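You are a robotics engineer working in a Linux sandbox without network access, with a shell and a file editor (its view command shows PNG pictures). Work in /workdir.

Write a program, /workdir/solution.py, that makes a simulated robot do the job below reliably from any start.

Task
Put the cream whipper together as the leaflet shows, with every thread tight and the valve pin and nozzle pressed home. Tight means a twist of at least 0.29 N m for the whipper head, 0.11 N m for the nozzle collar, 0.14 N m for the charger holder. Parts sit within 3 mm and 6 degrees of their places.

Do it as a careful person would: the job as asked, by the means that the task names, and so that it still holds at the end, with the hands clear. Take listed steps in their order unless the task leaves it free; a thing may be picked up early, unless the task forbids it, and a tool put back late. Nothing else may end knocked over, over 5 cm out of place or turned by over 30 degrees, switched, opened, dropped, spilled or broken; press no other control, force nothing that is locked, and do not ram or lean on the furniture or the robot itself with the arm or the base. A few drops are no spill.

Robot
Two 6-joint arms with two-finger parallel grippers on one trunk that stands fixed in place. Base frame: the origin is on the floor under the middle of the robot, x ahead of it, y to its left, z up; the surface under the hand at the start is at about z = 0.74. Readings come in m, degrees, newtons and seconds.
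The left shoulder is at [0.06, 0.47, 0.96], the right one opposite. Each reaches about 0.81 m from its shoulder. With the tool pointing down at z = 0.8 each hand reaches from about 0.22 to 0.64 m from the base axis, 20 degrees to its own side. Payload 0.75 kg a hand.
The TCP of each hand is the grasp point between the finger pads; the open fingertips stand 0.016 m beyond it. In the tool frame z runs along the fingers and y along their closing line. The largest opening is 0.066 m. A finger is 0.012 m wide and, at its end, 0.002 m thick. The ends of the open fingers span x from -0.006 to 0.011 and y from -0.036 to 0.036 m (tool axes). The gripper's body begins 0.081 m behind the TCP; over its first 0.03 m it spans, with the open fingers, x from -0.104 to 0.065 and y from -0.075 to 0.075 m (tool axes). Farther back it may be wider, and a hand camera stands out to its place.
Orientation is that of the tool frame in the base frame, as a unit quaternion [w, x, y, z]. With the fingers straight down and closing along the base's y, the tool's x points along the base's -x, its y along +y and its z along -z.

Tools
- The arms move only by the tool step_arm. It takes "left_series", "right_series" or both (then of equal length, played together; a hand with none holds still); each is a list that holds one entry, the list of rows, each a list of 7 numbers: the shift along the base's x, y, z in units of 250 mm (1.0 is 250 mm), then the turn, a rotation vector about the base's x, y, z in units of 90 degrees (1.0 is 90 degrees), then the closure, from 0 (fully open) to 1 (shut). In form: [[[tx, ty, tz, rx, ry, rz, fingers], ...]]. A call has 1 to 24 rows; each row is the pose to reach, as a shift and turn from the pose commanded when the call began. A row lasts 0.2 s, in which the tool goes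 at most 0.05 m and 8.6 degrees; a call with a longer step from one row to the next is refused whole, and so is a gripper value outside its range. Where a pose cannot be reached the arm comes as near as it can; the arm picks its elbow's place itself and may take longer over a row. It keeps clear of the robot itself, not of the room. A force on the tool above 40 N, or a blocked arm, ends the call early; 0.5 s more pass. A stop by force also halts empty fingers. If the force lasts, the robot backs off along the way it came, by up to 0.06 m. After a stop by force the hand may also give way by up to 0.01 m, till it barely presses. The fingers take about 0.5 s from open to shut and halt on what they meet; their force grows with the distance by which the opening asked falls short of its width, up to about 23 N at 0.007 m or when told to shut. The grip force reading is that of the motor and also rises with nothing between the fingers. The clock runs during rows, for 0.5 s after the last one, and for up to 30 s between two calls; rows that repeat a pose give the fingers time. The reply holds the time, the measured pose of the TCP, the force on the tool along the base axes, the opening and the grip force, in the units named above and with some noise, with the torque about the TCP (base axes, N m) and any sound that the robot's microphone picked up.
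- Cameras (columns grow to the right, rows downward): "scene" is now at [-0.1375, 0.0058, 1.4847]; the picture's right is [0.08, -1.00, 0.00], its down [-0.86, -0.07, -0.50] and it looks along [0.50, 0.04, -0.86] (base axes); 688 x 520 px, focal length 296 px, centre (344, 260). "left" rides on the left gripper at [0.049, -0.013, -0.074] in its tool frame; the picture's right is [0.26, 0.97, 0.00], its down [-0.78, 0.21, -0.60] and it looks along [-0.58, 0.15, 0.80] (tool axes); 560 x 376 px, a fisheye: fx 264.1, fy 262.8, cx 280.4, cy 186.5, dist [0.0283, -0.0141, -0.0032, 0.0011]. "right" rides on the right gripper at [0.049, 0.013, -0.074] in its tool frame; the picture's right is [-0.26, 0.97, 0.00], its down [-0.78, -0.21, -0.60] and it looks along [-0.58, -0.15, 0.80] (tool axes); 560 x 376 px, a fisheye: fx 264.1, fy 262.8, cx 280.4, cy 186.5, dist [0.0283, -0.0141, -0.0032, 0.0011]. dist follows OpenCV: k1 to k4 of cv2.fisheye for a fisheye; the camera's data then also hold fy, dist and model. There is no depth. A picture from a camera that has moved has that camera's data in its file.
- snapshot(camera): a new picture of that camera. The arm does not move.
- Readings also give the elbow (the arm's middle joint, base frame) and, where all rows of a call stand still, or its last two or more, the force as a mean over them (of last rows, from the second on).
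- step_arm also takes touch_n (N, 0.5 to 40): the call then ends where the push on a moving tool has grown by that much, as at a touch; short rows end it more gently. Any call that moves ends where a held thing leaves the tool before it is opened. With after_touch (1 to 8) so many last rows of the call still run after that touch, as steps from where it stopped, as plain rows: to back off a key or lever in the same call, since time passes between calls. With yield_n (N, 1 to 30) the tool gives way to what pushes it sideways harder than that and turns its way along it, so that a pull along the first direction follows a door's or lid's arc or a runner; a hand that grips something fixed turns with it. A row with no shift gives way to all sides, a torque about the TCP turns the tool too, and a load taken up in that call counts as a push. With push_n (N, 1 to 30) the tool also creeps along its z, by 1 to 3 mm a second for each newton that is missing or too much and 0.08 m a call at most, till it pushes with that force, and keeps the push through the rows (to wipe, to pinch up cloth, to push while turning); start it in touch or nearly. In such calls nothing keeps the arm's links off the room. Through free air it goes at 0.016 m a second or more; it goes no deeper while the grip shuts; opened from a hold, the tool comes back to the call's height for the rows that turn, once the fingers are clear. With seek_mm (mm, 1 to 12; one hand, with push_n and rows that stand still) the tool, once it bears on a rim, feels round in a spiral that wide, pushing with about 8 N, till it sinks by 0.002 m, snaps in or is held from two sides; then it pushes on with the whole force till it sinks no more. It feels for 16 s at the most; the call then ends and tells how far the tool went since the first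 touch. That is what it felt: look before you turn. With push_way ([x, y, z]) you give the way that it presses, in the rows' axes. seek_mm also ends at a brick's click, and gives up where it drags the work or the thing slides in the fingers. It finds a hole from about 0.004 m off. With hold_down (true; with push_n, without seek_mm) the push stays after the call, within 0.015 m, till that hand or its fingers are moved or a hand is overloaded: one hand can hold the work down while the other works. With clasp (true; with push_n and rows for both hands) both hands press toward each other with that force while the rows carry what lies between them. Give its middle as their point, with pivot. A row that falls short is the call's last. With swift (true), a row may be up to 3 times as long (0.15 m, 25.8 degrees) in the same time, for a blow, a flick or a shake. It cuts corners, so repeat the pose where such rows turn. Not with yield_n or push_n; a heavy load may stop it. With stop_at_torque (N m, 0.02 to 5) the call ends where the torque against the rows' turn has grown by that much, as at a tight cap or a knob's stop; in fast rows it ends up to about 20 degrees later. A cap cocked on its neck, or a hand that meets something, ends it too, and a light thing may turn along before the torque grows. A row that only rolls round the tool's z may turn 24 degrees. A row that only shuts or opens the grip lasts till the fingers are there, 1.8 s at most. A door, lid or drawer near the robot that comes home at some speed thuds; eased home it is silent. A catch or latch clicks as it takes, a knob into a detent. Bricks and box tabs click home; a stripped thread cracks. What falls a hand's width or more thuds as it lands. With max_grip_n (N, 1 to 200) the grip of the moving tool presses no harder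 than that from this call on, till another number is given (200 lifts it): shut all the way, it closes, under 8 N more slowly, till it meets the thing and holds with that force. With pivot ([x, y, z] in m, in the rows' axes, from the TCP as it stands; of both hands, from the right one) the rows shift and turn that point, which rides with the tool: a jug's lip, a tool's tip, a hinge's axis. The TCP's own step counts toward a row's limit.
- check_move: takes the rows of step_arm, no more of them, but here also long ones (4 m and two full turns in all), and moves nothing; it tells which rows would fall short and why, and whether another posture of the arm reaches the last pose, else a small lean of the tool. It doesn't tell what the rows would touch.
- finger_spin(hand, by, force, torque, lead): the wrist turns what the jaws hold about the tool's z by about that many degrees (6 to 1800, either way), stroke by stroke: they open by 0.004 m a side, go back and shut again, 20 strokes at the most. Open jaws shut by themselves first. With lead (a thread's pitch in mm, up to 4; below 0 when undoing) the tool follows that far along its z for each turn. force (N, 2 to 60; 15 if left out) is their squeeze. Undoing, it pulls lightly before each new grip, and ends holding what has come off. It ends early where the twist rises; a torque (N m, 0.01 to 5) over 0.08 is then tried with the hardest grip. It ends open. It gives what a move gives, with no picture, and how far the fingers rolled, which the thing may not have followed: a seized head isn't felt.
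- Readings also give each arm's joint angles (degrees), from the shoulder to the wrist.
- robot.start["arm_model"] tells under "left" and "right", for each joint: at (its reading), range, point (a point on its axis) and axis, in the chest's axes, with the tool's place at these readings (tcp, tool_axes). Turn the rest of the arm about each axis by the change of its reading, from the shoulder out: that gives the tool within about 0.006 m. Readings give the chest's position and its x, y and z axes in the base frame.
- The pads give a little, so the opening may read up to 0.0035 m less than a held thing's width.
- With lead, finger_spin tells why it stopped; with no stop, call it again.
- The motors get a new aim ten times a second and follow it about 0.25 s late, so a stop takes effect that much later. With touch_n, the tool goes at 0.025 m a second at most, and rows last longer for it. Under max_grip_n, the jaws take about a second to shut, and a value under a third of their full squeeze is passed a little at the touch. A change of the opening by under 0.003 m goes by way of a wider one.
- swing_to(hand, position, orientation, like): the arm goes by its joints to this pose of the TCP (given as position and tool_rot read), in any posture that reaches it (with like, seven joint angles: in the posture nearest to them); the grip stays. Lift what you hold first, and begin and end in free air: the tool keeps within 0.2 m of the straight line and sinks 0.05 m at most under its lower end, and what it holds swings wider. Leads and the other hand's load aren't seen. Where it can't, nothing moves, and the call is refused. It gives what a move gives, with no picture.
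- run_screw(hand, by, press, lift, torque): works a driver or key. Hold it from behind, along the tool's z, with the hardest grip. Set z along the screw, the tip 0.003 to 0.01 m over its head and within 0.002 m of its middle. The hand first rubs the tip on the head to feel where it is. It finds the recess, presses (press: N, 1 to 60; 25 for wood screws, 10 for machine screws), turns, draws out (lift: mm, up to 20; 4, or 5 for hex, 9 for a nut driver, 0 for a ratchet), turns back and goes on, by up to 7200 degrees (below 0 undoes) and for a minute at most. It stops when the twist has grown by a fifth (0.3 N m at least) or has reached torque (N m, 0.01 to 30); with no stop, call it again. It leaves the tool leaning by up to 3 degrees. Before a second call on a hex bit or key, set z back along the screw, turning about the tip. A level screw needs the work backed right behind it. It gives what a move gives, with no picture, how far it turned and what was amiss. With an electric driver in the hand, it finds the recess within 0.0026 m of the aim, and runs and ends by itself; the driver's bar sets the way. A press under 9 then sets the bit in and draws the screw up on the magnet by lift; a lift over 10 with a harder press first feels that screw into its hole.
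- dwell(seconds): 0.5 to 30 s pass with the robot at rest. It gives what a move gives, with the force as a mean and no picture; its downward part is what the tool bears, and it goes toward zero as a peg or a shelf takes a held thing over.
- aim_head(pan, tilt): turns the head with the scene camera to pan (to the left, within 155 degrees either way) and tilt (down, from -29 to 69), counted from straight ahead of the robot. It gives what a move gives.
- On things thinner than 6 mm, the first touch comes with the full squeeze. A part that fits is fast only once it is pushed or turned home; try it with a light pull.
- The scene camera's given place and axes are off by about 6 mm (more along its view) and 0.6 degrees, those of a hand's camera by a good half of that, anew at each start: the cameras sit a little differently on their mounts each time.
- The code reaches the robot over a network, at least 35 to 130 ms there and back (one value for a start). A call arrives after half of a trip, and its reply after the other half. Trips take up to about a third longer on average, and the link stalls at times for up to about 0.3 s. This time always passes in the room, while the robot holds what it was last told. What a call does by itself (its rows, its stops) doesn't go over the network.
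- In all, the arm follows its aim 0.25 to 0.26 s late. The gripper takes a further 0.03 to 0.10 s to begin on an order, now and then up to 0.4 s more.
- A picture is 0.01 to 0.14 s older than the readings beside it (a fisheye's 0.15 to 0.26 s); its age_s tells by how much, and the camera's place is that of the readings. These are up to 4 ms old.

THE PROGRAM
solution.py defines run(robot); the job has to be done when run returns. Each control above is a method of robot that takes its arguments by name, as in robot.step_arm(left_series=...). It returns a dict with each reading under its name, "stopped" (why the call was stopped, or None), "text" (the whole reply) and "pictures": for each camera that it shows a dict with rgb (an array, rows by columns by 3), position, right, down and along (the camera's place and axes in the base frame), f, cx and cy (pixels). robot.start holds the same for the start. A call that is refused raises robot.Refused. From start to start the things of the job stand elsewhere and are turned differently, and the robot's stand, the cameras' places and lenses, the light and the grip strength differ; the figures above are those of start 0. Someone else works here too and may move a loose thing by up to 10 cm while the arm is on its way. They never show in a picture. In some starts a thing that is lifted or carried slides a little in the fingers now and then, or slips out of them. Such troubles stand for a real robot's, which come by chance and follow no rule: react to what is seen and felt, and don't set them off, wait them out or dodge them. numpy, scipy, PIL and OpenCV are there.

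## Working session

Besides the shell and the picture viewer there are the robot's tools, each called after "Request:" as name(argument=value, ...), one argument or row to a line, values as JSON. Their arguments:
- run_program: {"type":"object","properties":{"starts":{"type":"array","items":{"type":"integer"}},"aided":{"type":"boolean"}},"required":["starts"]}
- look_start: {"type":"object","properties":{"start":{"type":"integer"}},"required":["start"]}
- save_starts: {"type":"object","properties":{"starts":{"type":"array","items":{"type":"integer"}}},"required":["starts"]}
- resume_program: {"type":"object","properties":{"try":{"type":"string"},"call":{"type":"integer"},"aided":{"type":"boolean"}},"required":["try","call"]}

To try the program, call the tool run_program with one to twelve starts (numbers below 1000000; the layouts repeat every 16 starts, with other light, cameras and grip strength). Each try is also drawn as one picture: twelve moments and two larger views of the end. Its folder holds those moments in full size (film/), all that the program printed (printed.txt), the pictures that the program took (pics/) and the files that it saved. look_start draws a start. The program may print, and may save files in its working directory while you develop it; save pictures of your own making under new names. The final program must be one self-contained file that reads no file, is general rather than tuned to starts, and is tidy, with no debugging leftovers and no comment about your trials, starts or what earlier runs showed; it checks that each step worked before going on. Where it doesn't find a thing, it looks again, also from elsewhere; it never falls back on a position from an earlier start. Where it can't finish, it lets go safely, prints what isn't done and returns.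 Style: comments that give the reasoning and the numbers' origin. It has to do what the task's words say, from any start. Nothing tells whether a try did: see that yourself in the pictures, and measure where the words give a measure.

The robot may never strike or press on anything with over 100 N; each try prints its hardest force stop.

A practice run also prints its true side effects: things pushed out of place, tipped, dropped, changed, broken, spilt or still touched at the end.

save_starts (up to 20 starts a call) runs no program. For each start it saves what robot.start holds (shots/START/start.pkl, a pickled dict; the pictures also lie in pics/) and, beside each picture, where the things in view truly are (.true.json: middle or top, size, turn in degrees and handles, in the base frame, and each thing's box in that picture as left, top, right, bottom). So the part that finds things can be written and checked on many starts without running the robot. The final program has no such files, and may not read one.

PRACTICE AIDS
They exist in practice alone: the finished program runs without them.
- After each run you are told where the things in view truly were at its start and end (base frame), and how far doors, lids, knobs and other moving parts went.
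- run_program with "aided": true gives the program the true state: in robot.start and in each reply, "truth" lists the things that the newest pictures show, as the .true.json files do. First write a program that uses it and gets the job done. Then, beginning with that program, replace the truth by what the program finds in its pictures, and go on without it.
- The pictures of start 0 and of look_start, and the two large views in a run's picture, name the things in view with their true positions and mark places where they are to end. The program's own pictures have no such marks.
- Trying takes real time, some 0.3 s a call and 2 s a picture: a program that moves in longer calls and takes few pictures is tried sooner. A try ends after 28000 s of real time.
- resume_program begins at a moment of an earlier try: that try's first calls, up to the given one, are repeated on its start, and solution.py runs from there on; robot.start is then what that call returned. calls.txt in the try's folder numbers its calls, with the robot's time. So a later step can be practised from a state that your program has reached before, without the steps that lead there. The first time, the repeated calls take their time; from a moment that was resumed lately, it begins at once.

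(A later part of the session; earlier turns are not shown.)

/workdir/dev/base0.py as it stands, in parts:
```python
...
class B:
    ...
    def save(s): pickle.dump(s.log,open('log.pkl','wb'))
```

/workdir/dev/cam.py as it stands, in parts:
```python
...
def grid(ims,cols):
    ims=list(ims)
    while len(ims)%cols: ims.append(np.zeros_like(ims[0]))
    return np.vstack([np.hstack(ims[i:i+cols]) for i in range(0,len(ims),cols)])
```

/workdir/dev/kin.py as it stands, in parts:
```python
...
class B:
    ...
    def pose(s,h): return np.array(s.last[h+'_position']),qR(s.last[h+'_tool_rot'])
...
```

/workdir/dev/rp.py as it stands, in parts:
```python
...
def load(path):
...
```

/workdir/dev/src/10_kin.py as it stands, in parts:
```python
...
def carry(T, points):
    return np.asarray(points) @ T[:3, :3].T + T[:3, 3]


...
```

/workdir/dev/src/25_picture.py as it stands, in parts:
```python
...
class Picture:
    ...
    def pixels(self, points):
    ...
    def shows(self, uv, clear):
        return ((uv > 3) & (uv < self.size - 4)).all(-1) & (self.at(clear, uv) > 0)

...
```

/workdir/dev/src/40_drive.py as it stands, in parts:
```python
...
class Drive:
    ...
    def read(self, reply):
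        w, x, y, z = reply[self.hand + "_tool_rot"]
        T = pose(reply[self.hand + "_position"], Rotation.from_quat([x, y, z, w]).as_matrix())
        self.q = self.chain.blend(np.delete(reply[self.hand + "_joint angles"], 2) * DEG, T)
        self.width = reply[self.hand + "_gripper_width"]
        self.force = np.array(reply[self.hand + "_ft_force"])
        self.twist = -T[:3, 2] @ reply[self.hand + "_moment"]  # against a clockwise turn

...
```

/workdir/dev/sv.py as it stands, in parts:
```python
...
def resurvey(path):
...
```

View /workdir/runs/031_start94/film.png

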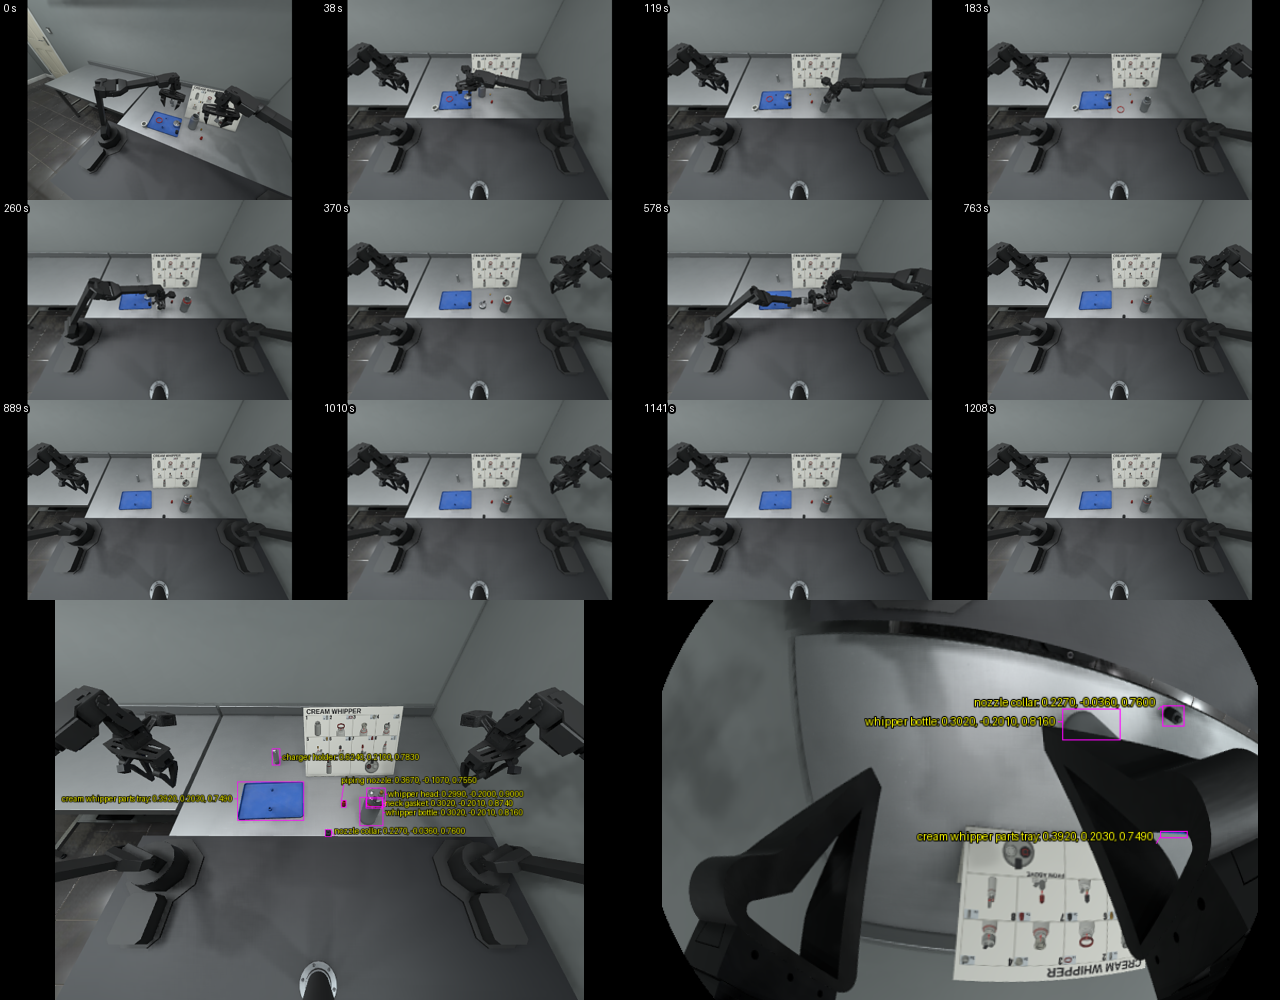

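```bash
cd /workdir; grep -n -A45 "===== collar" runs/031_start94/notes.txt | cut -c1-170 | head -70; cat dev/src/35_find.py dev/src/25_picture.py
```

```text
169:343 160s 27m ===== collar
170-343 160s 27m relocate collar
171-343 161s 27m take right collar [ 90. -15.]
172-346 161s 28m   look r rig 0.98 tra 0.87
173-346 162s 28m   choose True [0.94] collar est[335  83 764] t0 true[340  82 763] t0 y158
174-349 162s 28m   look r *col 0.90 tra 0.88
175-352 162s 28m   taken w 22.5 miss [ 0.3 -0.2 -0.6]
176-354 163s 28m   look r *col 0.96 tra 0.95
177-354 163s 28m   lifted [ 5.  -0.1 27.6] axis [-0.25  0.   -0.97]
178-356 163s 28m   look r *col 0.90 tra 1.00
179-358 163s 28m   lowered left -0.2 F [-0.2 -1.7  5.5]
180-363 164s 28m   look r rig 0.97 noz 0.97 tra 1.00
181-363 164s 28m   choose True [0.94] collar est[287 -10 760] t0 true[292 -10 760] t0 y155
182-364 164s 28m relocated True collar est[287 -10 760] t0 true[292 -10 760] t0 y155
183-364 164s 28m take right collar [60.  0.]
184-366 165s 28m   look r rig 1.00 noz 1.00 hol 1.00 tra 1.00
185-366 168s 28m   choose False [0.27 0.23 0.22] collar est[287 -10 760] t0 true[227 -36 760] t0 y153
186-366 168s 28m TROUBLE the collar is not where it was @ mount fetch take examine
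187-372 168s 28m survey
188-400 175s 29m   search collar 1 0.22
189-400 183s 29m   search collar 26 0.22
190-400 183s 29m TROUBLE not found: collar @ survey identify
191-404 183s 30m survey
192-432 190s 31m   search collar 1 0.24
193-432 199s 31m   search collar 26 0.24
194-432 199s 31m TROUBLE not found: collar @ survey identify
195-436 199s 31m survey
196-464 206s 32m   search collar 1 0.25
197-464 217s 32m   search collar 26 0.25
198-464 217s 32m TROUBLE not found: collar @ survey identify
199-468 217s 32m survey
200-496 224s 33m   search collar 1 0.23
201-496 229s 33m   search collar 26 0.23
202-496 229s 33m TROUBLE not found: collar @ survey identify
203-500 229s 33m survey
204-528 237s 35m   search collar 1 0.26
205-528 247s 35m   search collar 26 0.26
206-528 247s 35m TROUBLE not found: collar @ survey identify
207-532 247s 35m survey
208-560 255s 36m   search collar 1 0.23
209-560 264s 36m   search collar 26 0.23
210-560 264s 36m TROUBLE not found: collar @ survey identify
211-564 264s 36m survey
212-592 271s 37m   search collar 1 0.23
213-592 278s 38m   search collar 26 0.23
214-592 278s 38m TROUBLE not found: collar @ survey identify


# ---------------------------------------------------------------------------------------------
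# Finding things whose place is not known: each shape is slid over the table, and scored by the
# share of its edges that the pictures bear out.
# ---------------------------------------------------------------------------------------------

def sheet(x, y, z, step):
    return np.stack(np.meshgrid(*(np.linspace(a, b, 1 + int(np.ceil((b - a) / step - 1e-6)))
                                  for a, b in (x, y, z))), -1).reshape(-1, 3)


CELL, TILE = 3 * MM, 48 * MM  # a cell is a pixel of the scene camera; over a tile a view is linear
CHANCE = 0.2  # the score of a shape laid over clutter; where it belongs it scores 0.35 to 0.75
FAIR, SURE = 0.3, 0.38
UPRIGHT = [np.eye(3)]
TUMBLED = [rot_y(np.pi)] + [rot_z(heading) @ rot_y(np.pi / 2) for heading in ROUND]


class Finder:
    """Searches pictures whose cameras' poses are known to a few mm, in the table's frame."""

    def __init__(self, world, pictures):
        self.world, self.pictures = world, pictures
        self.table = world.pose("table")

    def boards(self, colour, slack=1.3):
        """For each picture, what an edge at a pixel scores, and whether the pixel counts.

        The layers for the edges' directions lie one under the other, so that one lookup does all.
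        """
        boards, worth = [], np.uint8(255 * np.exp(-(np.arange(256) / 4 / slack) ** 2))
        for picture in self.pictures:
            counts = np.pad(picture.clear[3:-3, 3:-3], 3)
            near = cv2.LUT(picture.edges, worth) * (counts * picture.tints[colour])
            board = np.stack(np.broadcast_arrays(near, counts), -1)
            boards.append(board.reshape(-1, picture.size[0], 2))
        return boards

    def match(self, boards, group, P, reach):
        """Slides a group of shapes up to `reach` from P. Returns the best score and pose."""
        shifts = sheet((-reach, reach), (-reach, reach), (0, 0), CELL)
        side = int(np.sqrt(len(shifts)))
        shifts[:, 2] = self.world.ground(carry(P, group[0][0].middle) + shifts)
        T, moves = self.table @ P, np.float32(np.c_[shifts, np.ones(len(shifts))])
        total, count = 0, 0
        for picture, board in zip(self.pictures, boards):
            uv = picture.pixels(carry(T, group[0][0].middle))
            if not (abs(uv - picture.centre) < picture.size / 2 + 20).all():
                continue
            eye = carry(inverse(T), picture.pose[:3, 3])
            points, tangents = visible_edges(group, group, eye, picture.focal[0])
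            points = carry(T, points)
            uv, slopes = picture.slopes(points)
            along = np.einsum("pck,pk->pc", slopes, tangents @ T[:3, :3].T)
            layer = picture.direction(along[:, ::-1] * [1, -1])
            u, v = (moves @ np.float32(np.c_[slopes[:, k], uv[:, k]].T) for k in (0, 1))
            v = np.clip(v, 0, np.float32(picture.size[1] - 1)) + np.float32(layer * picture.size[1])
            score, shown = cv2.reduce(cv2.remap(board, u, v, cv2.INTER_NEAREST), 1, cv2.REDUCE_SUM,
                                      dtype=cv2.CV_32F)[:, 0].T
            score = (score / 255 - CHANCE * shown).reshape(side, side)
            # Each view may be off by a cell.
            total += (score + 2 * cv2.dilate(score, np.ones((3, 3)))).ravel() / 3
            count += 0.75 * shown + 0.25 * len(points)
        scores = CHANCE + np.atleast_1d(total / (count + 30))  # few points prove little
        return scores.max(), shifted(P, shifts[scores.argmax()])

    def tiles(self, shape, area):
        """The area's tiles with a spot round which most views show edges of the right colour."""
        tiles = sheet(*area, (0, 0), TILE)
        spots = (tiles[:, None] + sheet((-2, 2), (-2, 2), (0, 0), 1) * TILE / 5
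                 + UP * min(shape.radius, shape.height / 2))
        votes = np.zeros(spots.shape[:2])
        for picture in self.pictures:
            edges = (picture.edges.min(0) == 0) & (picture.clear > 0) & picture.tints[shape.colour]
            free = cv2.distanceTransform(np.uint8(~edges), cv2.DIST_L2, 3)
            uv, slopes = picture.slopes(carry(self.table, spots.reshape(-1, 3)))
            reach = (shape.radius + 6 * MM) * np.linalg.norm(slopes, axis=2).max(1)
            near = np.where(picture.at(free, uv) < reach, 1, -1)
            votes += (picture.shows(uv, picture.clear) * near).reshape(votes.shape)
        return tiles[votes.max(1) > 0]

    def group(self, name):
        if name in self.world.parent:
            return self.world.group(self.world.riders(name), name)
        return [(SHAPES[name], pose())]

    def cores(self, name):
        """What of a thing, and of all that it bears, is round about its axis."""
        return [(part.core, T) for part, T in self.group(name) if np.hypot(*T[:2, 3]) < 5 * MM]

    def search(self, name, area, turns):
        """The best score and pose of a thing, with all that it bears, turned one of these ways."""
        shape, group = SHAPES[name], self.group(name)
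        boards = self.boards(shape.colour)

        def best(group, spots, turns, reach):
            found = [self.match(boards, group, shape.resting(spot, R), reach)
                     for spot in spots for R in turns if shape.stays(R)]
            # With 25 ways to lie, clutter comes to match one of them: each gets a handicap.
            return max(((score - 0.05 * (P[2, 2] < 0.9), P) for score, P in found),
                       key=first, default=(0, None))

        score, P = best(self.cores(name), self.tiles(shape, area), turns, TILE / 2)
        if score and any(part.lines for part, _ in group):
            spins = [P[:3, :3] @ rot_z(a) for a in np.arange(0, 360, 8) * DEG]
            P = best(group, [carry(P, shape.middle) * [1, 1, 0]], spins, CELL)[1]
        return score, P

    def blank(self, name):
        """Blanks a known thing in all pictures, so that no other one claims its edges."""
        shape, corners = SHAPES[name], np.array(list(product((-1, 1), repeat=3)))
        lumps = [shape.hull] if name in PARTS else [
            carry(T, corners * (half + [more, more, 0])) for T, half, more in shape.blocks]
        for picture, lump in product(self.pictures, lumps):
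            picture.cover(picture.clear, carry(self.world.pose(name), lump), 1)

    def identify(self, names, area, last):
        """Enters these things in the world: those still in their `last` pose, then plain cases."""
        self.blank("tray")
        self.blank("leaflet")
        names = sorted(names, key=lambda name: (name != "bottle", SHAPES[name].colour is None,
                                                -SHAPES[name].radius))
        areas = dict.fromkeys(names, area)
        for turns in (None, UPRIGHT, UPRIGHT + TUMBLED):
            for name in [name for name in names if turns or name in last]:
                colour = SHAPES[name].colour
                score, P = (self.search(name, areas[name], turns) if turns else
                            self.match(self.boards(colour), self.cores(name), last[name], 3 * CELL))
                if score > (SURE if turns is UPRIGHT else FAIR - 0.08 * (colour in VIVID)):
                    names.remove(name)
                    self.world.stand(name, P, 4)
                    for part in self.world.riders(name):
                        self.blank(part)
                elif score > FAIR + 0.03:  # it is about there, but may have fallen over
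                    areas[name] = P[:2, 3:] + [-TILE, TILE]
        if names:
            raise Trouble("not found: " + ", ".join(names))

    def on_table(self, uv, height):
        """The points at this height over the table that the scene camera has at these pixels."""
        picture = self.pictures[0]
        T = inverse(self.table) @ picture.pose
        rays = np.c_[(uv - picture.centre) / picture.focal, np.ones(len(uv))] @ T[:3, :3].T
        return T[:3, 3] + rays * (height - T[2, 3]) / rays[:, 2:]

    def tray(self):
        """The tray is the largest blue patch."""
        blue = np.uint8(self.pictures[0].colours["blue"])
        count, labels, stats, _ = cv2.connectedComponentsWithStats(
            cv2.morphologyEx(blue, cv2.MORPH_OPEN, np.ones((3, 3))))
        if count > 1:
            patch = np.argwhere(labels == 1 + stats[1:, cv2.CC_STAT_AREA].argmax())[:, ::-1]
            middle, size, turn = cv2.minAreaRect(np.float32(self.on_table(patch, 6 * MM)[:, :2]))
            if np.allclose(sorted(size)[::-1], 2 * TRAY_HALF, atol=0.04):
                return pose([*middle, 0], rot_z((turn + 90 * (size[0] < size[1])) % 180 * DEG))
        raise Trouble("the tray is not in view")

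    def leaflet(self):
        """The leaflet stands behind the tray, facing the robot."""
        group, tray = [(SHAPES["leaflet"], pose())], self.world.local("tray")[:3, 3]
        spots = tray + sheet((0.12, 0.36), (-0.48, 0.48), (0, 0), TILE)
        boards = self.boards(None, slack=2.5)
        score, P = max((self.match(boards, group, pose(spot, rot_z(turn * DEG)), TILE / 2)
                        for spot in spots for turn in range(-114, -65, 4)), key=first)
        if score < SURE:
            raise Trouble("the leaflet is not in view")
        return P

    def front(self):
        """The table's front edge: the first sharp step in brightness from the tray on."""
        picture, tray = self.pictures[0], self.world.local("tray")[:3, 3]
        xs = tray[0] - np.arange(0.11, 0.35, CELL)
        points = carry(self.table, [sheet((x, x), (-0.4, 0.2), (0, 0), 0.01) for x in xs])
        across = picture.gaps(picture.edges, picture.pixels(points),
                              picture.normals(points, np.eye(3)[1]))
        return xs[np.argmax(np.median(across, axis=1) < 1.5)]


# ---------------------------------------------------------------------------------------------
# Pictures.
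# ---------------------------------------------------------------------------------------------

VIVID = ("red", "brass")  # nothing else in the room has these colours


class Picture:
    """One picture with its lens, its colours sorted into classes and its edges."""

    BINS = 12  # edge directions are told apart in steps of 15 degrees

    def __init__(self, camera, data):
        self.camera = camera
        self.focal = np.array([data["f"], data.get("fy", data["f"])])
        self.centre = np.array([data["cx"], data["cy"]])
        self.fisheye = data["dist"] if data.get("model") == "fisheye" else None
        left, _, right = np.linalg.svd(np.array([data[k] for k in ("right", "down", "along")]).T)
        self.pose = pose(data["position"], left @ right)
        rgb = np.asarray(data["rgb"], np.float32)
        self.size = np.array(rgb.shape[1::-1])
        # The lens blurs in linear light, so only there does an edge keep its place.
        self.light = cv2.GaussianBlur((rgb / 255) ** 2.2, (0, 0), 0.5)
        soft = cv2.GaussianBlur(rgb, (0, 0), 0.8)
        self.colours = self.sort_colours(soft)
        # A coloured part's edges lie within 3 pixels of its colour; steel takes on any.
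        self.tints = {name: cv2.dilate(np.uint8(mask), np.ones((7, 7))) > 0
                      for name, mask in [*self.colours.items(), (None, soft[..., 0] >= 0)]}
        # Edges must stand out of the grain, which the median slope of the picture measures.
        dx, dy = cv2.Sobel(soft, cv2.CV_32F, 1, 0), cv2.Sobel(soft, cv2.CV_32F, 0, 1)
        self.grain = np.median(np.hypot(dx, dy).max(2)[soft.mean(2) > 40])
        self.edges = self.edge_distances(soft, 6 + 1.5 * self.grain)
        self.clear = np.ones(rgb.shape[:2], np.uint8)  # 0 where the robot is in the way
        if self.fisheye is not None:
            v, u = np.indices(rgb.shape[:2])
            self.clear[np.hypot(u - self.centre[0], v - self.centre[1]) > 1.06 * self.focal[0]] = 0

    @staticmethod
    def sort_colours(soft):
        """Red, brass, blue and black pixels. Most of the room is grey, which sets the white.

        Brass that mirrors the blue tray looks green.
        """
        level = np.log(soft + 8)
        grey = level.mean(2)
        red, blue = (level[..., k] - level[..., 1] for k in (0, 2))
        lit = (grey > np.log(60)) & (grey < np.log(230))
        red, blue = red - np.median(red[lit]), blue - np.median(blue[lit])
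        around = cv2.morphologyEx(grey, cv2.MORPH_CLOSE, np.ones((61, 61)))
        return {"red": (red > 0.3) & (red > -2 * blue),
                "brass": np.where(red > 0, (blue < -0.2) & (red < -2 * blue),
                                  (blue < 0) & (red < -0.2)),
                "blue": (blue > 0.2) & (red < -0.15),
                "black": (grey < around - 0.45) & (grey < np.log(85)) & (blue < 0.3) & (red < 0.2)}

    def edge_distances(self, soft, least):
        """For each direction, the distance to the nearest edge that runs so, in quarter pixels."""
        dx, dy = cv2.Sobel(soft, cv2.CV_32F, 1, 0), cv2.Sobel(soft, cv2.CV_32F, 0, 1)
        edge = cv2.Canny(dx.astype(np.int16), dy.astype(np.int16), least, 1.8 * least,
                         L2gradient=True) > 0
        dx, dy = np.atleast_3d(dx, dy)
        twice = np.arctan2((2 * dx * dy).sum(2), (dx * dx - dy * dy).sum(2))
        layers = (np.uint8(~edge | (np.cos(twice - 2 * np.pi * k / self.BINS) < np.cos(40 * DEG)))
                  for k in range(self.BINS))
        distances = (cv2.distanceTransform(layer, cv2.DIST_L2, 5) for layer in layers)
        return np.array([np.uint8(4 * distance.clip(0, 63) + 0.5) for distance in distances])

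    def pixels(self, points):
        X = (points - self.pose[:3, 3]) @ self.pose[:3, :3]
        if self.fisheye is None:
            return X[..., :2] / np.maximum(X[..., 2:], MM) * self.focal + self.centre
        r = np.hypot(X[..., :1], X[..., 1:2]) + 1e-12
        angle = np.minimum(np.arctan2(r, X[..., 2:]), 1.7)
        bent = angle * np.polyval([*self.fisheye[::-1], 1], angle * angle)
        return X[..., :2] * (bent / r) * self.focal + self.centre

    def slopes(self, points):
        """The points' pixels, and how these change as the points shift."""
        uv = self.pixels(points + np.eye(4, 3)[:, None] * 1e-6)
        return uv[3], np.moveaxis(uv[:3] - uv[3], 0, -1) / 1e-6

    def normals(self, points, tangents):
        t = unit(self.pixels(points + 0.1 * MM * tangents) - self.pixels(points))
        return np.stack([t[..., 1], -t[..., 0]], -1)

    def at(self, layer, uv, *index):
        """A layer's values at these pixels; off the picture, those of its border."""
        u, v = np.moveaxis(np.clip(uv + 0.5, 0, self.size - 1).astype(int), -1, 0)
        return layer[(*index, v, u)]

    def shows(self, uv, clear):
        return ((uv > 3) & (uv < self.size - 4)).all(-1) & (self.at(clear, uv) > 0)

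    def direction(self, normals):
        turn = np.arctan2(normals[..., 1], normals[..., 0]) / np.pi
        return np.round(turn * self.BINS).astype(int) % self.BINS

    def gaps(self, edges, uv, normals):
        return self.at(edges, uv, self.direction(normals)) / 4

    def cover(self, clear, points, margin):
        """Blanks what the convex lump round these points covers, and `margin` pixels more."""
        # The outline is convex on a flat film; a fisheye then bends its sides.
        eye = self.pose[:3, 3]
        toward = turn_onto(UP, unit(points.mean(0) - eye))
        X = (points - eye) @ toward
        X = X / np.maximum(X[:, 2:], MM)
        rim = X[ConvexHull(X[:, :2]).vertices]
        rim = np.linspace(unit(rim), unit(np.roll(rim, -1, 0)), 8, axis=1).reshape(-1, 3)
        if toward[:, 2] @ self.pose[:3, 2] > 0:
            rim = np.clip(self.pixels(eye + rim @ toward.T), -3000, 3000).round().astype(np.int32)
            cv2.fillPoly(clear, [rim], 0)
            cv2.polylines(clear, [rim], True, 0, 2 * margin)

    def snap(self, layer, uv, normals, reach):
        """How far along each normal the likeliest edge lies, and whether there is one."""
        steps = np.arange(-reach - 1, reach + 1.1, 0.5)
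        line = np.float32(uv[:, None] + steps[:, None] * normals[:, None])
        light = np.atleast_3d(cv2.remap(layer, line, None, cv2.INTER_CUBIC,
                                        borderMode=cv2.BORDER_REPLICATE))
        slope = np.linalg.norm(light[:, 2:] - light[:, :-2], axis=2)
        level = 255 * np.maximum(light, 0) ** (1 / 2.2)
        contrast = abs(level[:, 3:-1] - level[:, 1:-3]).max(2)
        before, here, after, steps = slope[:, :-2], slope[:, 1:-1], slope[:, 2:], steps[2:-2]
        peak = (here > before) & (here >= after) & (contrast > 0.8 + self.grain / 5)
        worth = peak * np.sqrt(contrast) * np.exp(-(steps / reach) ** 2)
        best = np.arange(len(uv)), worth.argmax(1)
        bend = np.minimum(before - 2 * here + after, -1e-9)[best]
        return steps[best[1]] + 0.25 * (before - after)[best] / bend, worth[best] > 0
```

```bash
cd /workdir; find runs shots -name "pics.bin" -o -name "*.pkl" -size +8M | head -30; ls shots/14 shots/14/pics; ls runs/*/pics -d 2>/dev/null | head; df -h . | tail -1
```

```text
runs/007_start1/log.pkl
runs/014_start3/log.pkl
runs/016_start8/log.pkl
runs/005_start1/log.pkl
runs/010_start7/log.pkl
runs/006_start11/log.pkl
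runs/025_start43/log.pkl
runs/006_start2/log.pkl
runs/009_start3/log.pkl
runs/025_start32/log.pkl
runs/023_start25/log.pkl
runs/018_start15/log.pkl
runs/006_start5/log.pkl
runs/023_start20/log.pkl
runs/006_start9/log.pkl
runs/025_start39/log.pkl
runs/023_start31/log.pkl
runs/009_start9/log.pkl
runs/021_start23/log.pkl
runs/013_start3/log.pkl
runs/006_start7/log.pkl
runs/006_start0/log.pkl
runs/023_start16/log.pkl
runs/024_start19/log.pkl
runs/020_start21/log.pkl
runs/023_start17/log.pkl
runs/006_start3/log.pkl
runs/020_start1/log.pkl
runs/019_start7/log.pkl
runs/023_start24/log.pkl
shots/14:
pics
start.pkl

shots/14/pics:
000_left.json
000_left.png
000_left.true.json
000_right.json
000_right.png
000_right.true.json
000_scene.json
000_scene.png
000_scene.true.json
/dev/vda        252G  2.6G   79G   4% /
```

```bash
cd /workdir/dev; export OMP_NUM_THREADS=1 OPENBLAS_NUM_THREADS=1; cat sv.py; cat rp.py | head -60; cat s7.py; ls ../runs/023_*/log.pkl ../runs/025_*/log.pkl ../runs/024_*/log.pkl; python3 - <<'E'
import pickle,glob,numpy as np
for d in sorted(glob.glob('/workdir/runs/031_*')):
    D=pickle.load(open(d+'/log.pkl','rb')); S=D['extra']['surveys'][0]; c=S['poses'][0][:3,3]
    print(d[-3:],c.round(3),'front %.3f'%S['front'],'deck shadow %.3f'%(c[0]+(.193-c[0])*(c[2]-.74)/(c[2]-.837)))
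E
```

```text
# offline: survey pictures of a run, with the state at identify()
exec(open('/workdir/dev/rp.py').read())
def restore(W,st):
    W.x,W.cov,W.base,W.parent,W.last=st['x'].copy(),st['cov'].astype(float),dict(st['base']),dict(st['parent']),dict(st['last'])
def survey(path,k=0):
    D=load(path); S=D['extra']['surveys'][k]; W,G=replay(D); pics=[]
    for p in G:
        i=[j for j,e in enumerate(D['log']) if e is p.e][0]
        if i>=S['n']: break
        restore(W,p.e['world']); W.prepare(p); pics.append(p)
    pics=pics[-len(S['poses']):]
    restore(W,S['world'])
    for p,T in zip(pics,S['poses']): p.pose=T
    return D,S,W,pics
def truepose(D,k):
    t=D['truth'][k]
    if t['tilt']>45:
        return None
    return tpose(k,t)
def setup_truth(D,W):
    Tt=tpose('tray',D['truth']['tray']); Te=W.local('tray')
    if abs(wrap(yaw_of(Tt)-yaw_of(Te)))>np.pi/2: Tt=Tt@pose(R=rot_z(np.pi))
    C=Te@inverse(Tt); out={}
    for k in PARTS:
        t=D['truth'][k]
        if t['tilt']>45: 
            out[k]=C@SHAPES[k].resting(np.r_[t['centre'][:2],t['foot_top_z'][0]-TABLE_Z],rot_z(t['yaw']*DEG-np.pi/2)@rot_y(np.pi/2))
        else: out[k]=C@tpose(k,t)
    return out
def edgeview(W,p,TP):
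    im=(255*(p.rgb/255.)**.8).astype(np.uint8); im[p.clear==0]//=3
    im[p.edges.min(0)==0]=(255,0,255)
    im=cv2.resize(im,None,fx=1.5,fy=1.5,interpolation=cv2.INTER_NEAREST)
    for n,P in TP.items():
        T=W.pose('table')@P; g=[(SHAPES[n],pose())]
        pts,_=visible_edges(g,g,carry(inverse(T),p.pose[:3,3]),p.focal[0])
        for uv in p.pixels(carry(T,pts)):
            if abs(uv).max()<2000: cv2.circle(im,tuple(np.round(((uv+.5)*1.5-.5)*4).astype(int)),4,(0,255,0),-1,cv2.LINE_AA,2)
    return im
def resurvey(path):
    D=load(path); W,G=replay(D); pics=[]; sh=[]; taken=[]
    n=D['extra']['surveys'][0]['n']
    for p in G:
        if [j for j,e in enumerate(D['log']) if e is p.e][0]>=n: break
        W.prepare(p); pics.append(p)
        if p.camera=='scene':
            F=Finder(W,[p]); W.put('tray','table',F.tray(),spread(0,2,5,0)); sh.append(W.fit(p,'tray'))
            st=D['extra']['surveys'][0]['world']; W.stand('leaflet',st['base']['leaflet'],8); W.loosen('tray',spread(0,1,3,0))
        else:
            sh.append(W.fit(p,'tray')); taken.append((p,inverse(W.pose('tray'))@p.pose))
    W.aim(pics[0])
    for p,f in taken: p.pose=W.pose('tray')@f
    return D,D['extra']['surveys'][0],W,pics,sh
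# offline replay helpers
import pickle,glob,types,time,sys
for f in sorted(glob.glob('/workdir/dev/src/[1-4]*.py')): exec(compile(open(f).read(),f,'exec'))
np.set_printoptions(precision=2,suppress=True,linewidth=200)
NAMES=dict(bottle='whipper bottle',gasket='neck gasket',sieve='neck sieve',head='whipper head',pin='valve pin',collar='nozzle collar',nozzle='piping nozzle',holder='charger holder',tray='cream whipper parts tray',leaflet='cream whipper leaflet')
def load(path):
    D=pickle.load(open(path+'/log.pkl','rb'))
    if isinstance(D,list):
        st=pickle.load(open('/workdir/shots/%d/start.pkl'%(int(path.split('start')[-1])%16),'rb'))
        D=dict(start=st,log=[dict(tool='snapshot' if e['name']=='snap' else e['name'],a=dict(camera=e.get('cam')),r=e['r'],tag=e.get('tag')) for e in D])
    import os
    if os.path.exists(path+'/pics.bin'):
        f=open(path+'/pics.bin','rb')
        while f.peek(1):
            k,pics,st=pickle.load(f); D['log'][k]['r']['pictures']=pics; D['log'][k]['world']=st
    T={}
    for r in [D['start']]+[e['r'] for e in D['log']]:
        for t in r.get('truth',[]) or []: T.setdefault(t['name'],t)
    D['truth']={k:T[n] for k,n in NAMES.items() if n in T}
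    return D
def tpose(k,t):
    R=rot_z(t['yaw']*DEG); c=np.array([*t['centre'][:2],t['foot_top_z'][0]-TABLE_Z])
    if k=='head': c=c-R@[0,.003,0]
    if k=='leaflet': c[2]=0
    return pose(c,R)
def replay(D):
    L=Link(types.SimpleNamespace(start=D['start'])); W=World(L)
    def gen():
        for e in D['log']:
            if 'left_position' in e['r']:
                for d in L.drives.values(): d.read(e['r']); d.closure=0 if d.width>.064 else 1
            if e['tool']=='snapshot':
                c=e['a']['camera']; p=Picture(c,e['r']['pictures'][c]); p.rgb=e['r']['pictures'][c]['rgb']; p.e=e; yield p
    return W,gen()
def draw(W,p,names=None,sc=1.5,box=None):
    im=(255*(p.rgb/255.)**.7).astype(np.uint8); im[p.clear==0]=im[p.clear==0]*[.7,.5,.7]+[40,0,40]
    x0,y0,x1,y1=box or (0,0,*p.size); im=cv2.resize(im[y0:y1,x0:x1],None,fx=sc,fy=sc,interpolation=cv2.INTER_CUBIC)
    W.aim(p)
    for n in names if names is not None else W.things():
        P,_=W.outline(p,n)
        for uv in p.pixels(carry(W.pose(n),P)):
            if abs(uv).max()<2000: cv2.circle(im,tuple(np.round(((uv-[x0,y0]+.5)*sc-.5)*4).astype(int)),4,(0,255,0),-1,cv2.LINE_AA,2)
    return im
def save(n,im): cv2.imwrite('/workdir/pics/'+n,np.ascontiguousarray(im[...,::-1]))
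def grid(ims,cols):
    ims=list(ims); H=max(i.shape[0] for i in ims); Wd=max(i.shape[1] for i in ims)
    ims=[np.pad(i,((0,H-i.shape[0]),(0,Wd-i.shape[1]),(0,0))) for i in ims]
    while len(ims)%cols: ims.append(np.zeros_like(ims[0]))
    return np.vstack([np.hstack(ims[i:i+cols]) for i in range(0,len(ims),cols)])
def mk(d):
    p=Picture.__new__(Picture); p.__dict__.update(d); return p
def virt(p,C,half,n=300,pts=None,gam=1.):
    z=C-p.pose[:3,3]; Dd=np.linalg.norm(z); z=z/Dd; x=unit(np.cross(z,UP)); y=np.cross(z,x); g=np.linspace(-half,half,n)
    uv=np.float32(p.pixels(C+g[None,:,None]*x+g[:,None,None]*y)); im=cv2.remap(p.rgb,uv,None,cv2.INTER_CUBIC)
    im=(255*(im/255.)**gam).astype(np.uint8)
    if pts is not None:
        Q=pts-p.pose[:3,3]; Q=p.pose[:3,3]+Q*(Dd/(Q@z))[:,None]-C
        for a,b in zip(Q@x,Q@y): cv2.circle(im,(int((a/half+1)*(n-1)/2*4),int((b/half+1)*(n-1)/2*4)),4,(0,255,0),-1,cv2.LINE_AA,2)
    return im
exec(open('sv.py').read())
for s in sys.argv[1:]:
    D,S,W,pics,shs=resurvey('../runs/023_start%s'%s); TP=setup_truth(D,W); F=Finder(W,pics); t0=time.time()
    F0=Finder(W,pics[:1]); L=F0.leaflet(); t1=time.time()
    try: F.identify(PARTS,((S['front']+.01,S['front']+.48),(-.62,.52)),{})
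    except Trouble as e: print(e)
    o=[]
    for n in PARTS:
        if n in W.parent:
            P=W.local(n); m=SHAPES[n].middle
            o.append('%s %d%s'%(n[:3],np.linalg.norm(carry(P,m)-carry(TP[n],m))*1000,' a%d'%(np.arccos(np.clip(P[:3,2]@TP[n][:3,2],-1,1))/DEG) if P[2,2]<.9 or TP[n][2,2]<.9 else ' y%d'%(wrap(yaw_of(P)-yaw_of(TP[n]))/DEG) if n=='head' else ''))
    print(s,' | '.join(o),'leaf',((L-W.local('leaflet'))[:2,3]*1000).round(),'%.1f %.1fs'%(t1-t0,time.time()-t1),flush=True)
import resource; print('maxrss MB',resource.getrusage(0).ru_maxrss//1024)
../runs/023_start16/log.pkl
../runs/023_start17/log.pkl
../runs/023_start18/log.pkl
../runs/023_start19/log.pkl
../runs/023_start20/log.pkl
../runs/023_start22/log.pkl
../runs/023_start24/log.pkl
../runs/023_start25/log.pkl
../runs/023_start27/log.pkl
../runs/023_start28/log.pkl
../runs/023_start30/log.pkl
../runs/023_start31/log.pkl
../runs/024_start19/log.pkl
../runs/025_start32/log.pkl
../runs/025_start39/log.pkl
../runs/025_start43/log.pkl
100 [-0.13   0.005  1.475] front 0.243 deck shadow 0.242
101 [-0.132 -0.     1.482] front 0.245 deck shadow 0.242
102 [-0.133  0.003  1.479] front 0.255 deck shadow 0.242
103 [-0.136  0.002  1.488] front 0.231 deck shadow 0.242
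t92 [-0.13  -0.002  1.492] front 0.220 deck shadow 0.241
t93 [-0.133  0.002  1.487] front 0.231 deck shadow 0.242
t94 [-0.137  0.     1.487] front 0.230 deck shadow 0.242
t95 [-1.340e-01  1.000e-03  1.479e+00] front 0.234 deck shadow 0.242
t96 [-0.132  0.002  1.486] front 0.266 deck shadow 0.242
t97 [-1.330e-01  1.000e-03  1.481e+00] front 0.242 deck shadow 0.242
t98 [-0.132  0.002  1.487] front 0.246 deck shadow 0.242
t99 [-1.430e-01 -1.000e-03  1.487e+00] front 0.239 deck shadow 0.243
```

```bash
cd /workdir/dev; export OMP_NUM_THREADS=1 OPENBLAS_NUM_THREADS=1; mkdir -p ../pics; cat > /tmp/cv1.py <<'E'
exec(open('/workdir/dev/dbg.py').read())
ims=[]
for run in ('025_start32','025_start39','023_start30'):
    D,S,W,pics,sh=resurvey('/workdir/runs/'+run)
    xs=np.arange(.75,.10,-.002); ys=np.arange(.55,-.65,-.002)
    G=np.stack([*np.meshgrid(xs,ys,indexing='ij'),np.zeros((len(xs),len(ys)))],-1); G=carry(W.pose('table'),G)
    cnt=0; acc=[]
    for p in pics[1:]:
        uv=p.pixels(G); s=p.shows(uv,p.clear); cnt=cnt+s
        im=cv2.remap(p.rgb,np.float32(uv),None,cv2.INTER_LINEAR).astype(np.float32); im[~s]=np.nan; acc.append(im)
    m=np.nan_to_num(np.nanmedian(acc,0)).astype(np.uint8)
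    c=np.ascontiguousarray(cv2.applyColorMap(np.uint8(np.minimum(cnt,6)*42),cv2.COLORMAP_JET)[...,::-1])
    for im in (m,c):
        for x,col in ((.2,(255,0,0)),(S['front'],(0,255,0)),(.3,(255,255,0))):
            r=int((.75-x)/.002); im[r,::6]=col
    ims+=[m,c]; print(run,S['front'],len(pics),[p.pose[0,3].round(2) for p in pics[1:]])
save('a.png',grid(ims,2))
E
python3 /tmp/cv1.py 2>&1 | grep -v Warn
```

```text
  m=np.nan_to_num(np.nanmedian(acc,0)).astype(np.uint8)
025_start32 0.24752570197978177 13 [np.float64(0.41), np.float64(0.45), np.float64(0.4), np.float64(0.29), np.float64(0.47), np.float64(0.29), np.float64(0.34), np.float64(0.36), np.float64(0.26), np.float64(0.43), np.float64(0.41), np.float64(0.27)]
025_start39 0.22987718817463557 13 [np.float64(0.32), np.float64(0.35), np.float64(0.31), np.float64(0.25), np.float64(0.45), np.float64(0.27), np.float64(0.28), np.float64(0.3), np.float64(0.24), np.float64(0.38), np.float64(0.42), np.float64(0.24)]
023_start30 0.2250907477787466 11 [np.float64(0.32), np.float64(0.37), np.float64(0.37), np.float64(0.26), np.float64(0.41), np.float64(0.22), np.float64(0.27), np.float64(0.29), np.float64(0.24), np.float64(0.45)]
```

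View /workdir/pics/a.png

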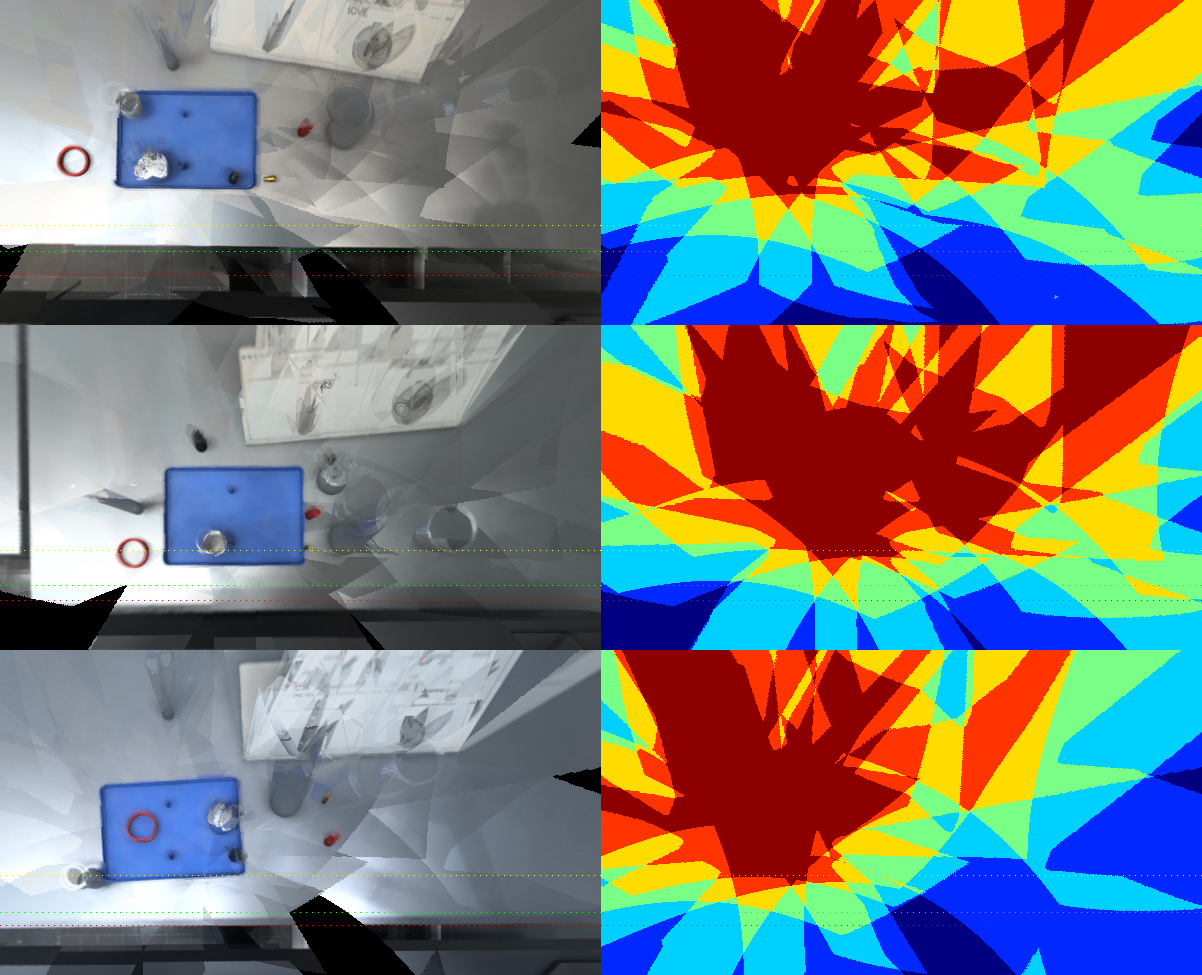

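```bash
cd /workdir; for s in 92 93; do echo "== $s"; grep -n -B22 -A3 "head is not where" runs/031_start$s/notes.txt | cut -c1-190 | head -64; done; grep -B6 -A16 "gasket is not where" runs/031_start103/notes.txt | cut -c1-160
```

```text
== 92
110-225 94s 14m   look l lef 0.99 *bot 0.95 gas 0.88 hea 0.80
111-231 95s 14m   look l lef 1.00 *bot 0.98 gas 0.82 hea 0.79
112-238 95s 15m   held w 64.6 [0.4 0.4 4.1] bottle est[ 365 -141  817] t0 true[ 361 -137  816] t0 y-136
113-242 95s 15m take right head [60.  0.]
114-246 96s 16m   look r rig 0.98 *hea 0.81 gas 0.48 bot 0.88 hol 0.89 col 0.67 pin 0.89 tra 0.62
115-246 101s 16m   choose True [0.82 0.73 0.62] head est[ 365 -141  906] t0 y138 true[ 360 -140  905] t0 y139
116-249 102s 16m   look r rig 0.87 *hea 0.80 gas 0.56 bot 0.84 hol 0.93 col 0.82 pin 0.89 tra 0.62
117-253 102s 17m   taken w 59.0 miss [-0.1 -0.2 -0.9]
118-259 102s 18m   stroke False -60:0.03 29:0.04 119:0.06 145:0.07 F [0.8 0.8 6.7] [ 362 -141  903] t0 y-155
119-263 102s 18m take right head [-45.   0.]
120-266 103s 19m   look r rig 0.91 *hea 0.79 gas 0.29 bot 0.78 col 0.67 noz 0.88 pin 0.89 tra 0.83
121-266 107s 19m   choose True [0.79 0.73 0.57] head est[ 364 -141  904] t0 y-155 true[ 362 -141  903] t0 y-155
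122-269 108s 19m   look r rig 0.89 *hea 0.80 gas 0.57 bot 0.78 noz 0.91 pin 0.89 tra 0.79
123-272 108s 20m   taken w 59.8 miss [-0.3 -0.2 -0.4]
124-277 108s 21m   stroke False -22:0.02 67:0.08 144:0.07 F [-1.3 -0.5  4.1] [ 363 -137  902] t0 y-52
125-281 108s 21m take right head [-105.    0.]
126-285 109s 22m   look r rig 0.96 *hea 0.77 gas 0.44 bot 0.85 hol 0.89 col 0.58 pin 0.89 tra 0.65
127-285 115s 22m   choose True [0.76 0.65 0.61] head est[ 364 -141  903] t0 y-52 true[ 363 -137  902] t0 y-52
128-288 116s 23m   look r rig 0.89 *hea 0.74 gas 0.50 bot 0.78 hol 0.83 col 0.72 pin 0.93 tra 0.57
129-291 116s 23m   taken w 59.0 miss [-0.7  0.3  0.1]
130-296 116s 24m   stroke True -65:0.03 24:0.06 73:-0.16 F [2.6 3.4 2.5] [ 354 -137  901] t0 y78
131-314 116s 25m   tighten True 73:0.10 73:0.28 74:0.33 75:0.38 77:0.39 78:0.44 79:0.42 81:0.26 83:0.37 84:0.46 85:0.50 86:0.51 89:0.40 91:0.29 91:0.49 92:0.54 93:0.60 93:-0.03
132:327 118s 26m TROUBLE the head is not where it was @ mount examine look
133-333 119s 26m survey
134-361 126s 27m    tray est[353  58 747] t0 true[347  61 749] t0 y-86
135-361 126s 27m    leaflet est[ 579 -189  869] t0 true[ 579 -189  873] t0 y-92
136-361 126s 27m    bottle est[ 355 -136  817] t0 true[ 352 -132  816] t0 y-157
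137-361 126s 27m    gasket est[ 355 -136  875] t0 true[ 352 -133  874] t0 y-12
138-361 126s 27m    sieve est[ 355 -136  885] t0 true[ 352 -132  884] t0 y-82
139-361 126s 27m    head est[ 354 -136  902] t0 y78 true[ 349 -131  900] t0 y59
140-361 126s 27m    pin est[ 345 -268  752] t0 true[ 342 -265  751] t0 y-176
141-361 126s 27m    collar est[285 -55 765] t0 true[280 -53 763] t0 y-119
142-361 126s 27m    nozzle est[ 311 -253  756] t0 true[ 309 -251  755] t0 y-18
143-361 126s 27m    holder est[ 436 -251  784] t0 true[ 434 -247  783] t0 y-22
144-361 126s 27m ===== head
145-361 126s 27m take right head [135.   0.]
146-364 127s 27m   look r rig 0.92 *hea 0.61 gas 0.38 bot 0.68 hol 0.93 col 0.93 pin 0.80 tra 1.00
147-364 131s 27m   choose True [0.56 0.55 0.55] head est[ 353 -134  900] t0 y-25 true[ 349 -131  900] t0 y59
148-364 131s 27m take right head [-120.    0.]
149:366 132s 27m TROUBLE the head is not where it was @ mount retake take examine look
150-373 133s 27m survey
151-401 140s 28m    tray est[353  58 747] t0 true[347  61 749] t0 y-86
152-401 140s 28m    leaflet est[ 579 -189  869] t0 true[ 579 -189  873] t0 y-92
== 93
123-250 115s 15m   look l lef 0.98 *bot 0.95 gas 0.81 hea 0.78 col 0.80
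124-256 116s 16m   look l lef 1.00 *bot 0.98 gas 0.95 hea 0.85 col 0.85
125-259 116s 16m   held w 65.1 [-0.5  0.6  4.3] bottle est[333 -73 816] t0 true[326 -74 816] t0 y88
126-263 116s 16m take right head [45.  0.]
127-267 117s 17m   look r rig 0.93 *hea 0.75 gas 0.54 bot 0.88 noz 0.77 tra 0.45
128-267 122s 17m   choose True [0.74 0.67 0.54] head est[333 -73 905] t0 y166 true[326 -79 905] t0 y166
129-271 123s 18m   look r rig 0.90 *hea 0.78 gas 0.46 bot 0.88 noz 0.61 tra 0.59
130-277 123s 18m   taken w 59.6 miss [ 0.4 -0.1 -0.6]
131-283 123s 19m   stroke False -67:0.09 21:0.10 112:0.07 145:0.07 F [1.5 2.2 8.2] [327 -79 903] t0 y-135
132-287 123s 20m take right head [-45.   0.]
133-290 124s 20m   look r rig 0.90 *hea 0.75 gas 0.48 bot 0.70 noz 0.39 pin 0.97 tra 0.59
134-290 129s 20m   choose True [0.75 0.72 0.57] head est[331 -75 905] t0 y-134 true[327 -79 903] t0 y-135
135-293 129s 21m   look r rig 0.89 *hea 0.72 gas 0.46 bot 0.74 noz 0.06 pin 1.02 tra 0.65
136-296 129s 21m   taken w 59.6 miss [-0.3  0.2 -1.5]
137-300 130s 22m   stroke False -36:0.05 53:0.10 144:0.03 F [-0.2 -0.5  4.8] [327 -75 902] t0 y-45
138-304 130s 23m take right head [-105.    0.]
139-308 131s 23m   look r rig 0.91 *hea 0.78 gas 0.28 bot 0.86 noz 0.68 tra 0.56
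140-308 136s 24m   choose True [0.79 0.63 0.57] head est[331 -75 903] t0 y-44 true[326 -75 902] t0 y-45
141-312 137s 24m   look r rig 0.90 *hea 0.72 gas 0.38 bot 0.78 noz 0.48 tra 0.48
142-316 137s 24m   taken w 59.1 miss [ 0.7 -0.5 -0.5]
143-321 137s 25m   stroke True -66:0.05 22:0.04 52:-0.22 F [-2.5 -1.5 -3. ] [321 -78 900] t0 y103
144-343 137s 26m   tighten True 52:0.02 52:0.19 52:0.46 55:0.26 56:0.21 57:0.30 59:0.37 59:0.39 61:0.36 62:0.46 64:0.38 65:0.50 66:0.54 68:0.42 69:0.50 72:0.34 73:0.37 75:0.30 76:0.42 77:0.5
145:356 139s 27m TROUBLE the head is not where it was @ mount examine look
146-362 140s 27m survey
147-390 147s 28m    tray est[366 131 747] t0 true[360 130 749] t0 y-90
148-390 147s 28m    leaflet est[590 -37 868] t0 true[575 -39 873] t0 y-89
75 44s 5m   look l lef 1.00 hea 0.77 noz 0.88 tra 1.00 col 1.00
75 48s 5m   choose True [0.76 0.21 0.21] gasket est[334  11 750] t0 true[330   7 748] t0 y9
76 48s 5m relocated True gasket est[334  11 750] t0 true[330   7 748] t0 y9
76 48s 5m take right gasket [75.  0.]
78 49s 5m   look r rig 1.00 hea 0.76 sie 0.91 noz 1.00 tra 0.94 col 0.89 hol 0.97
78 49s 5m   choose True [0.84] gasket est[340  10 750] t0 true[347   4 748] t0 y9
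81 50s 5m TROUBLE the gasket is not where it was @ mount fetch take look
87 50s 5m survey
115 59s 7m   search gasket 1 0.73
115 59s 7m    tray est[364  84 748] t0 true[360  80 749] t0 y-90
115 59s 7m    leaflet est[ 626 -146  870] t0 true[ 614 -146  873] t0 y-85
115 59s 7m    bottle est[ 327 -181  818] t0 true[ 320 -185  816] t0 y-5
115 59s 7m    gasket est[375   4 750] t0 true[371   0 748] t0 y9
115 59s 7m    sieve est[311 119 762] t0 true[308 116 760] t0 y172
115 59s 7m    head est[ 440 -109  764] t0 y-42 true[ 436 -113  762] t0 y-43
115 59s 7m    pin est[303 -58 753] t0 true[297 -63 751] t0 y145
115 59s 7m    collar est[505 151 761] t0 true[502 145 760] t0 y-128
115 59s 7m    nozzle est[370 -65 757] t0 true[364 -70 755] t0 y-19
115 59s 7m    holder est[380 277 785] t0 true[379 273 783] t0 y-11
115 59s 7m ===== gasket
115 59s 7m take right gasket [-135.    0.]
118 60s 7m   look r rig 0.99 sie 0.99 noz 0.88 tra 0.87 pin 0.72
118 61s 7m   choose True [0.85] gasket est[376   3 750] t0 true[371   0 748] t0 y9
```

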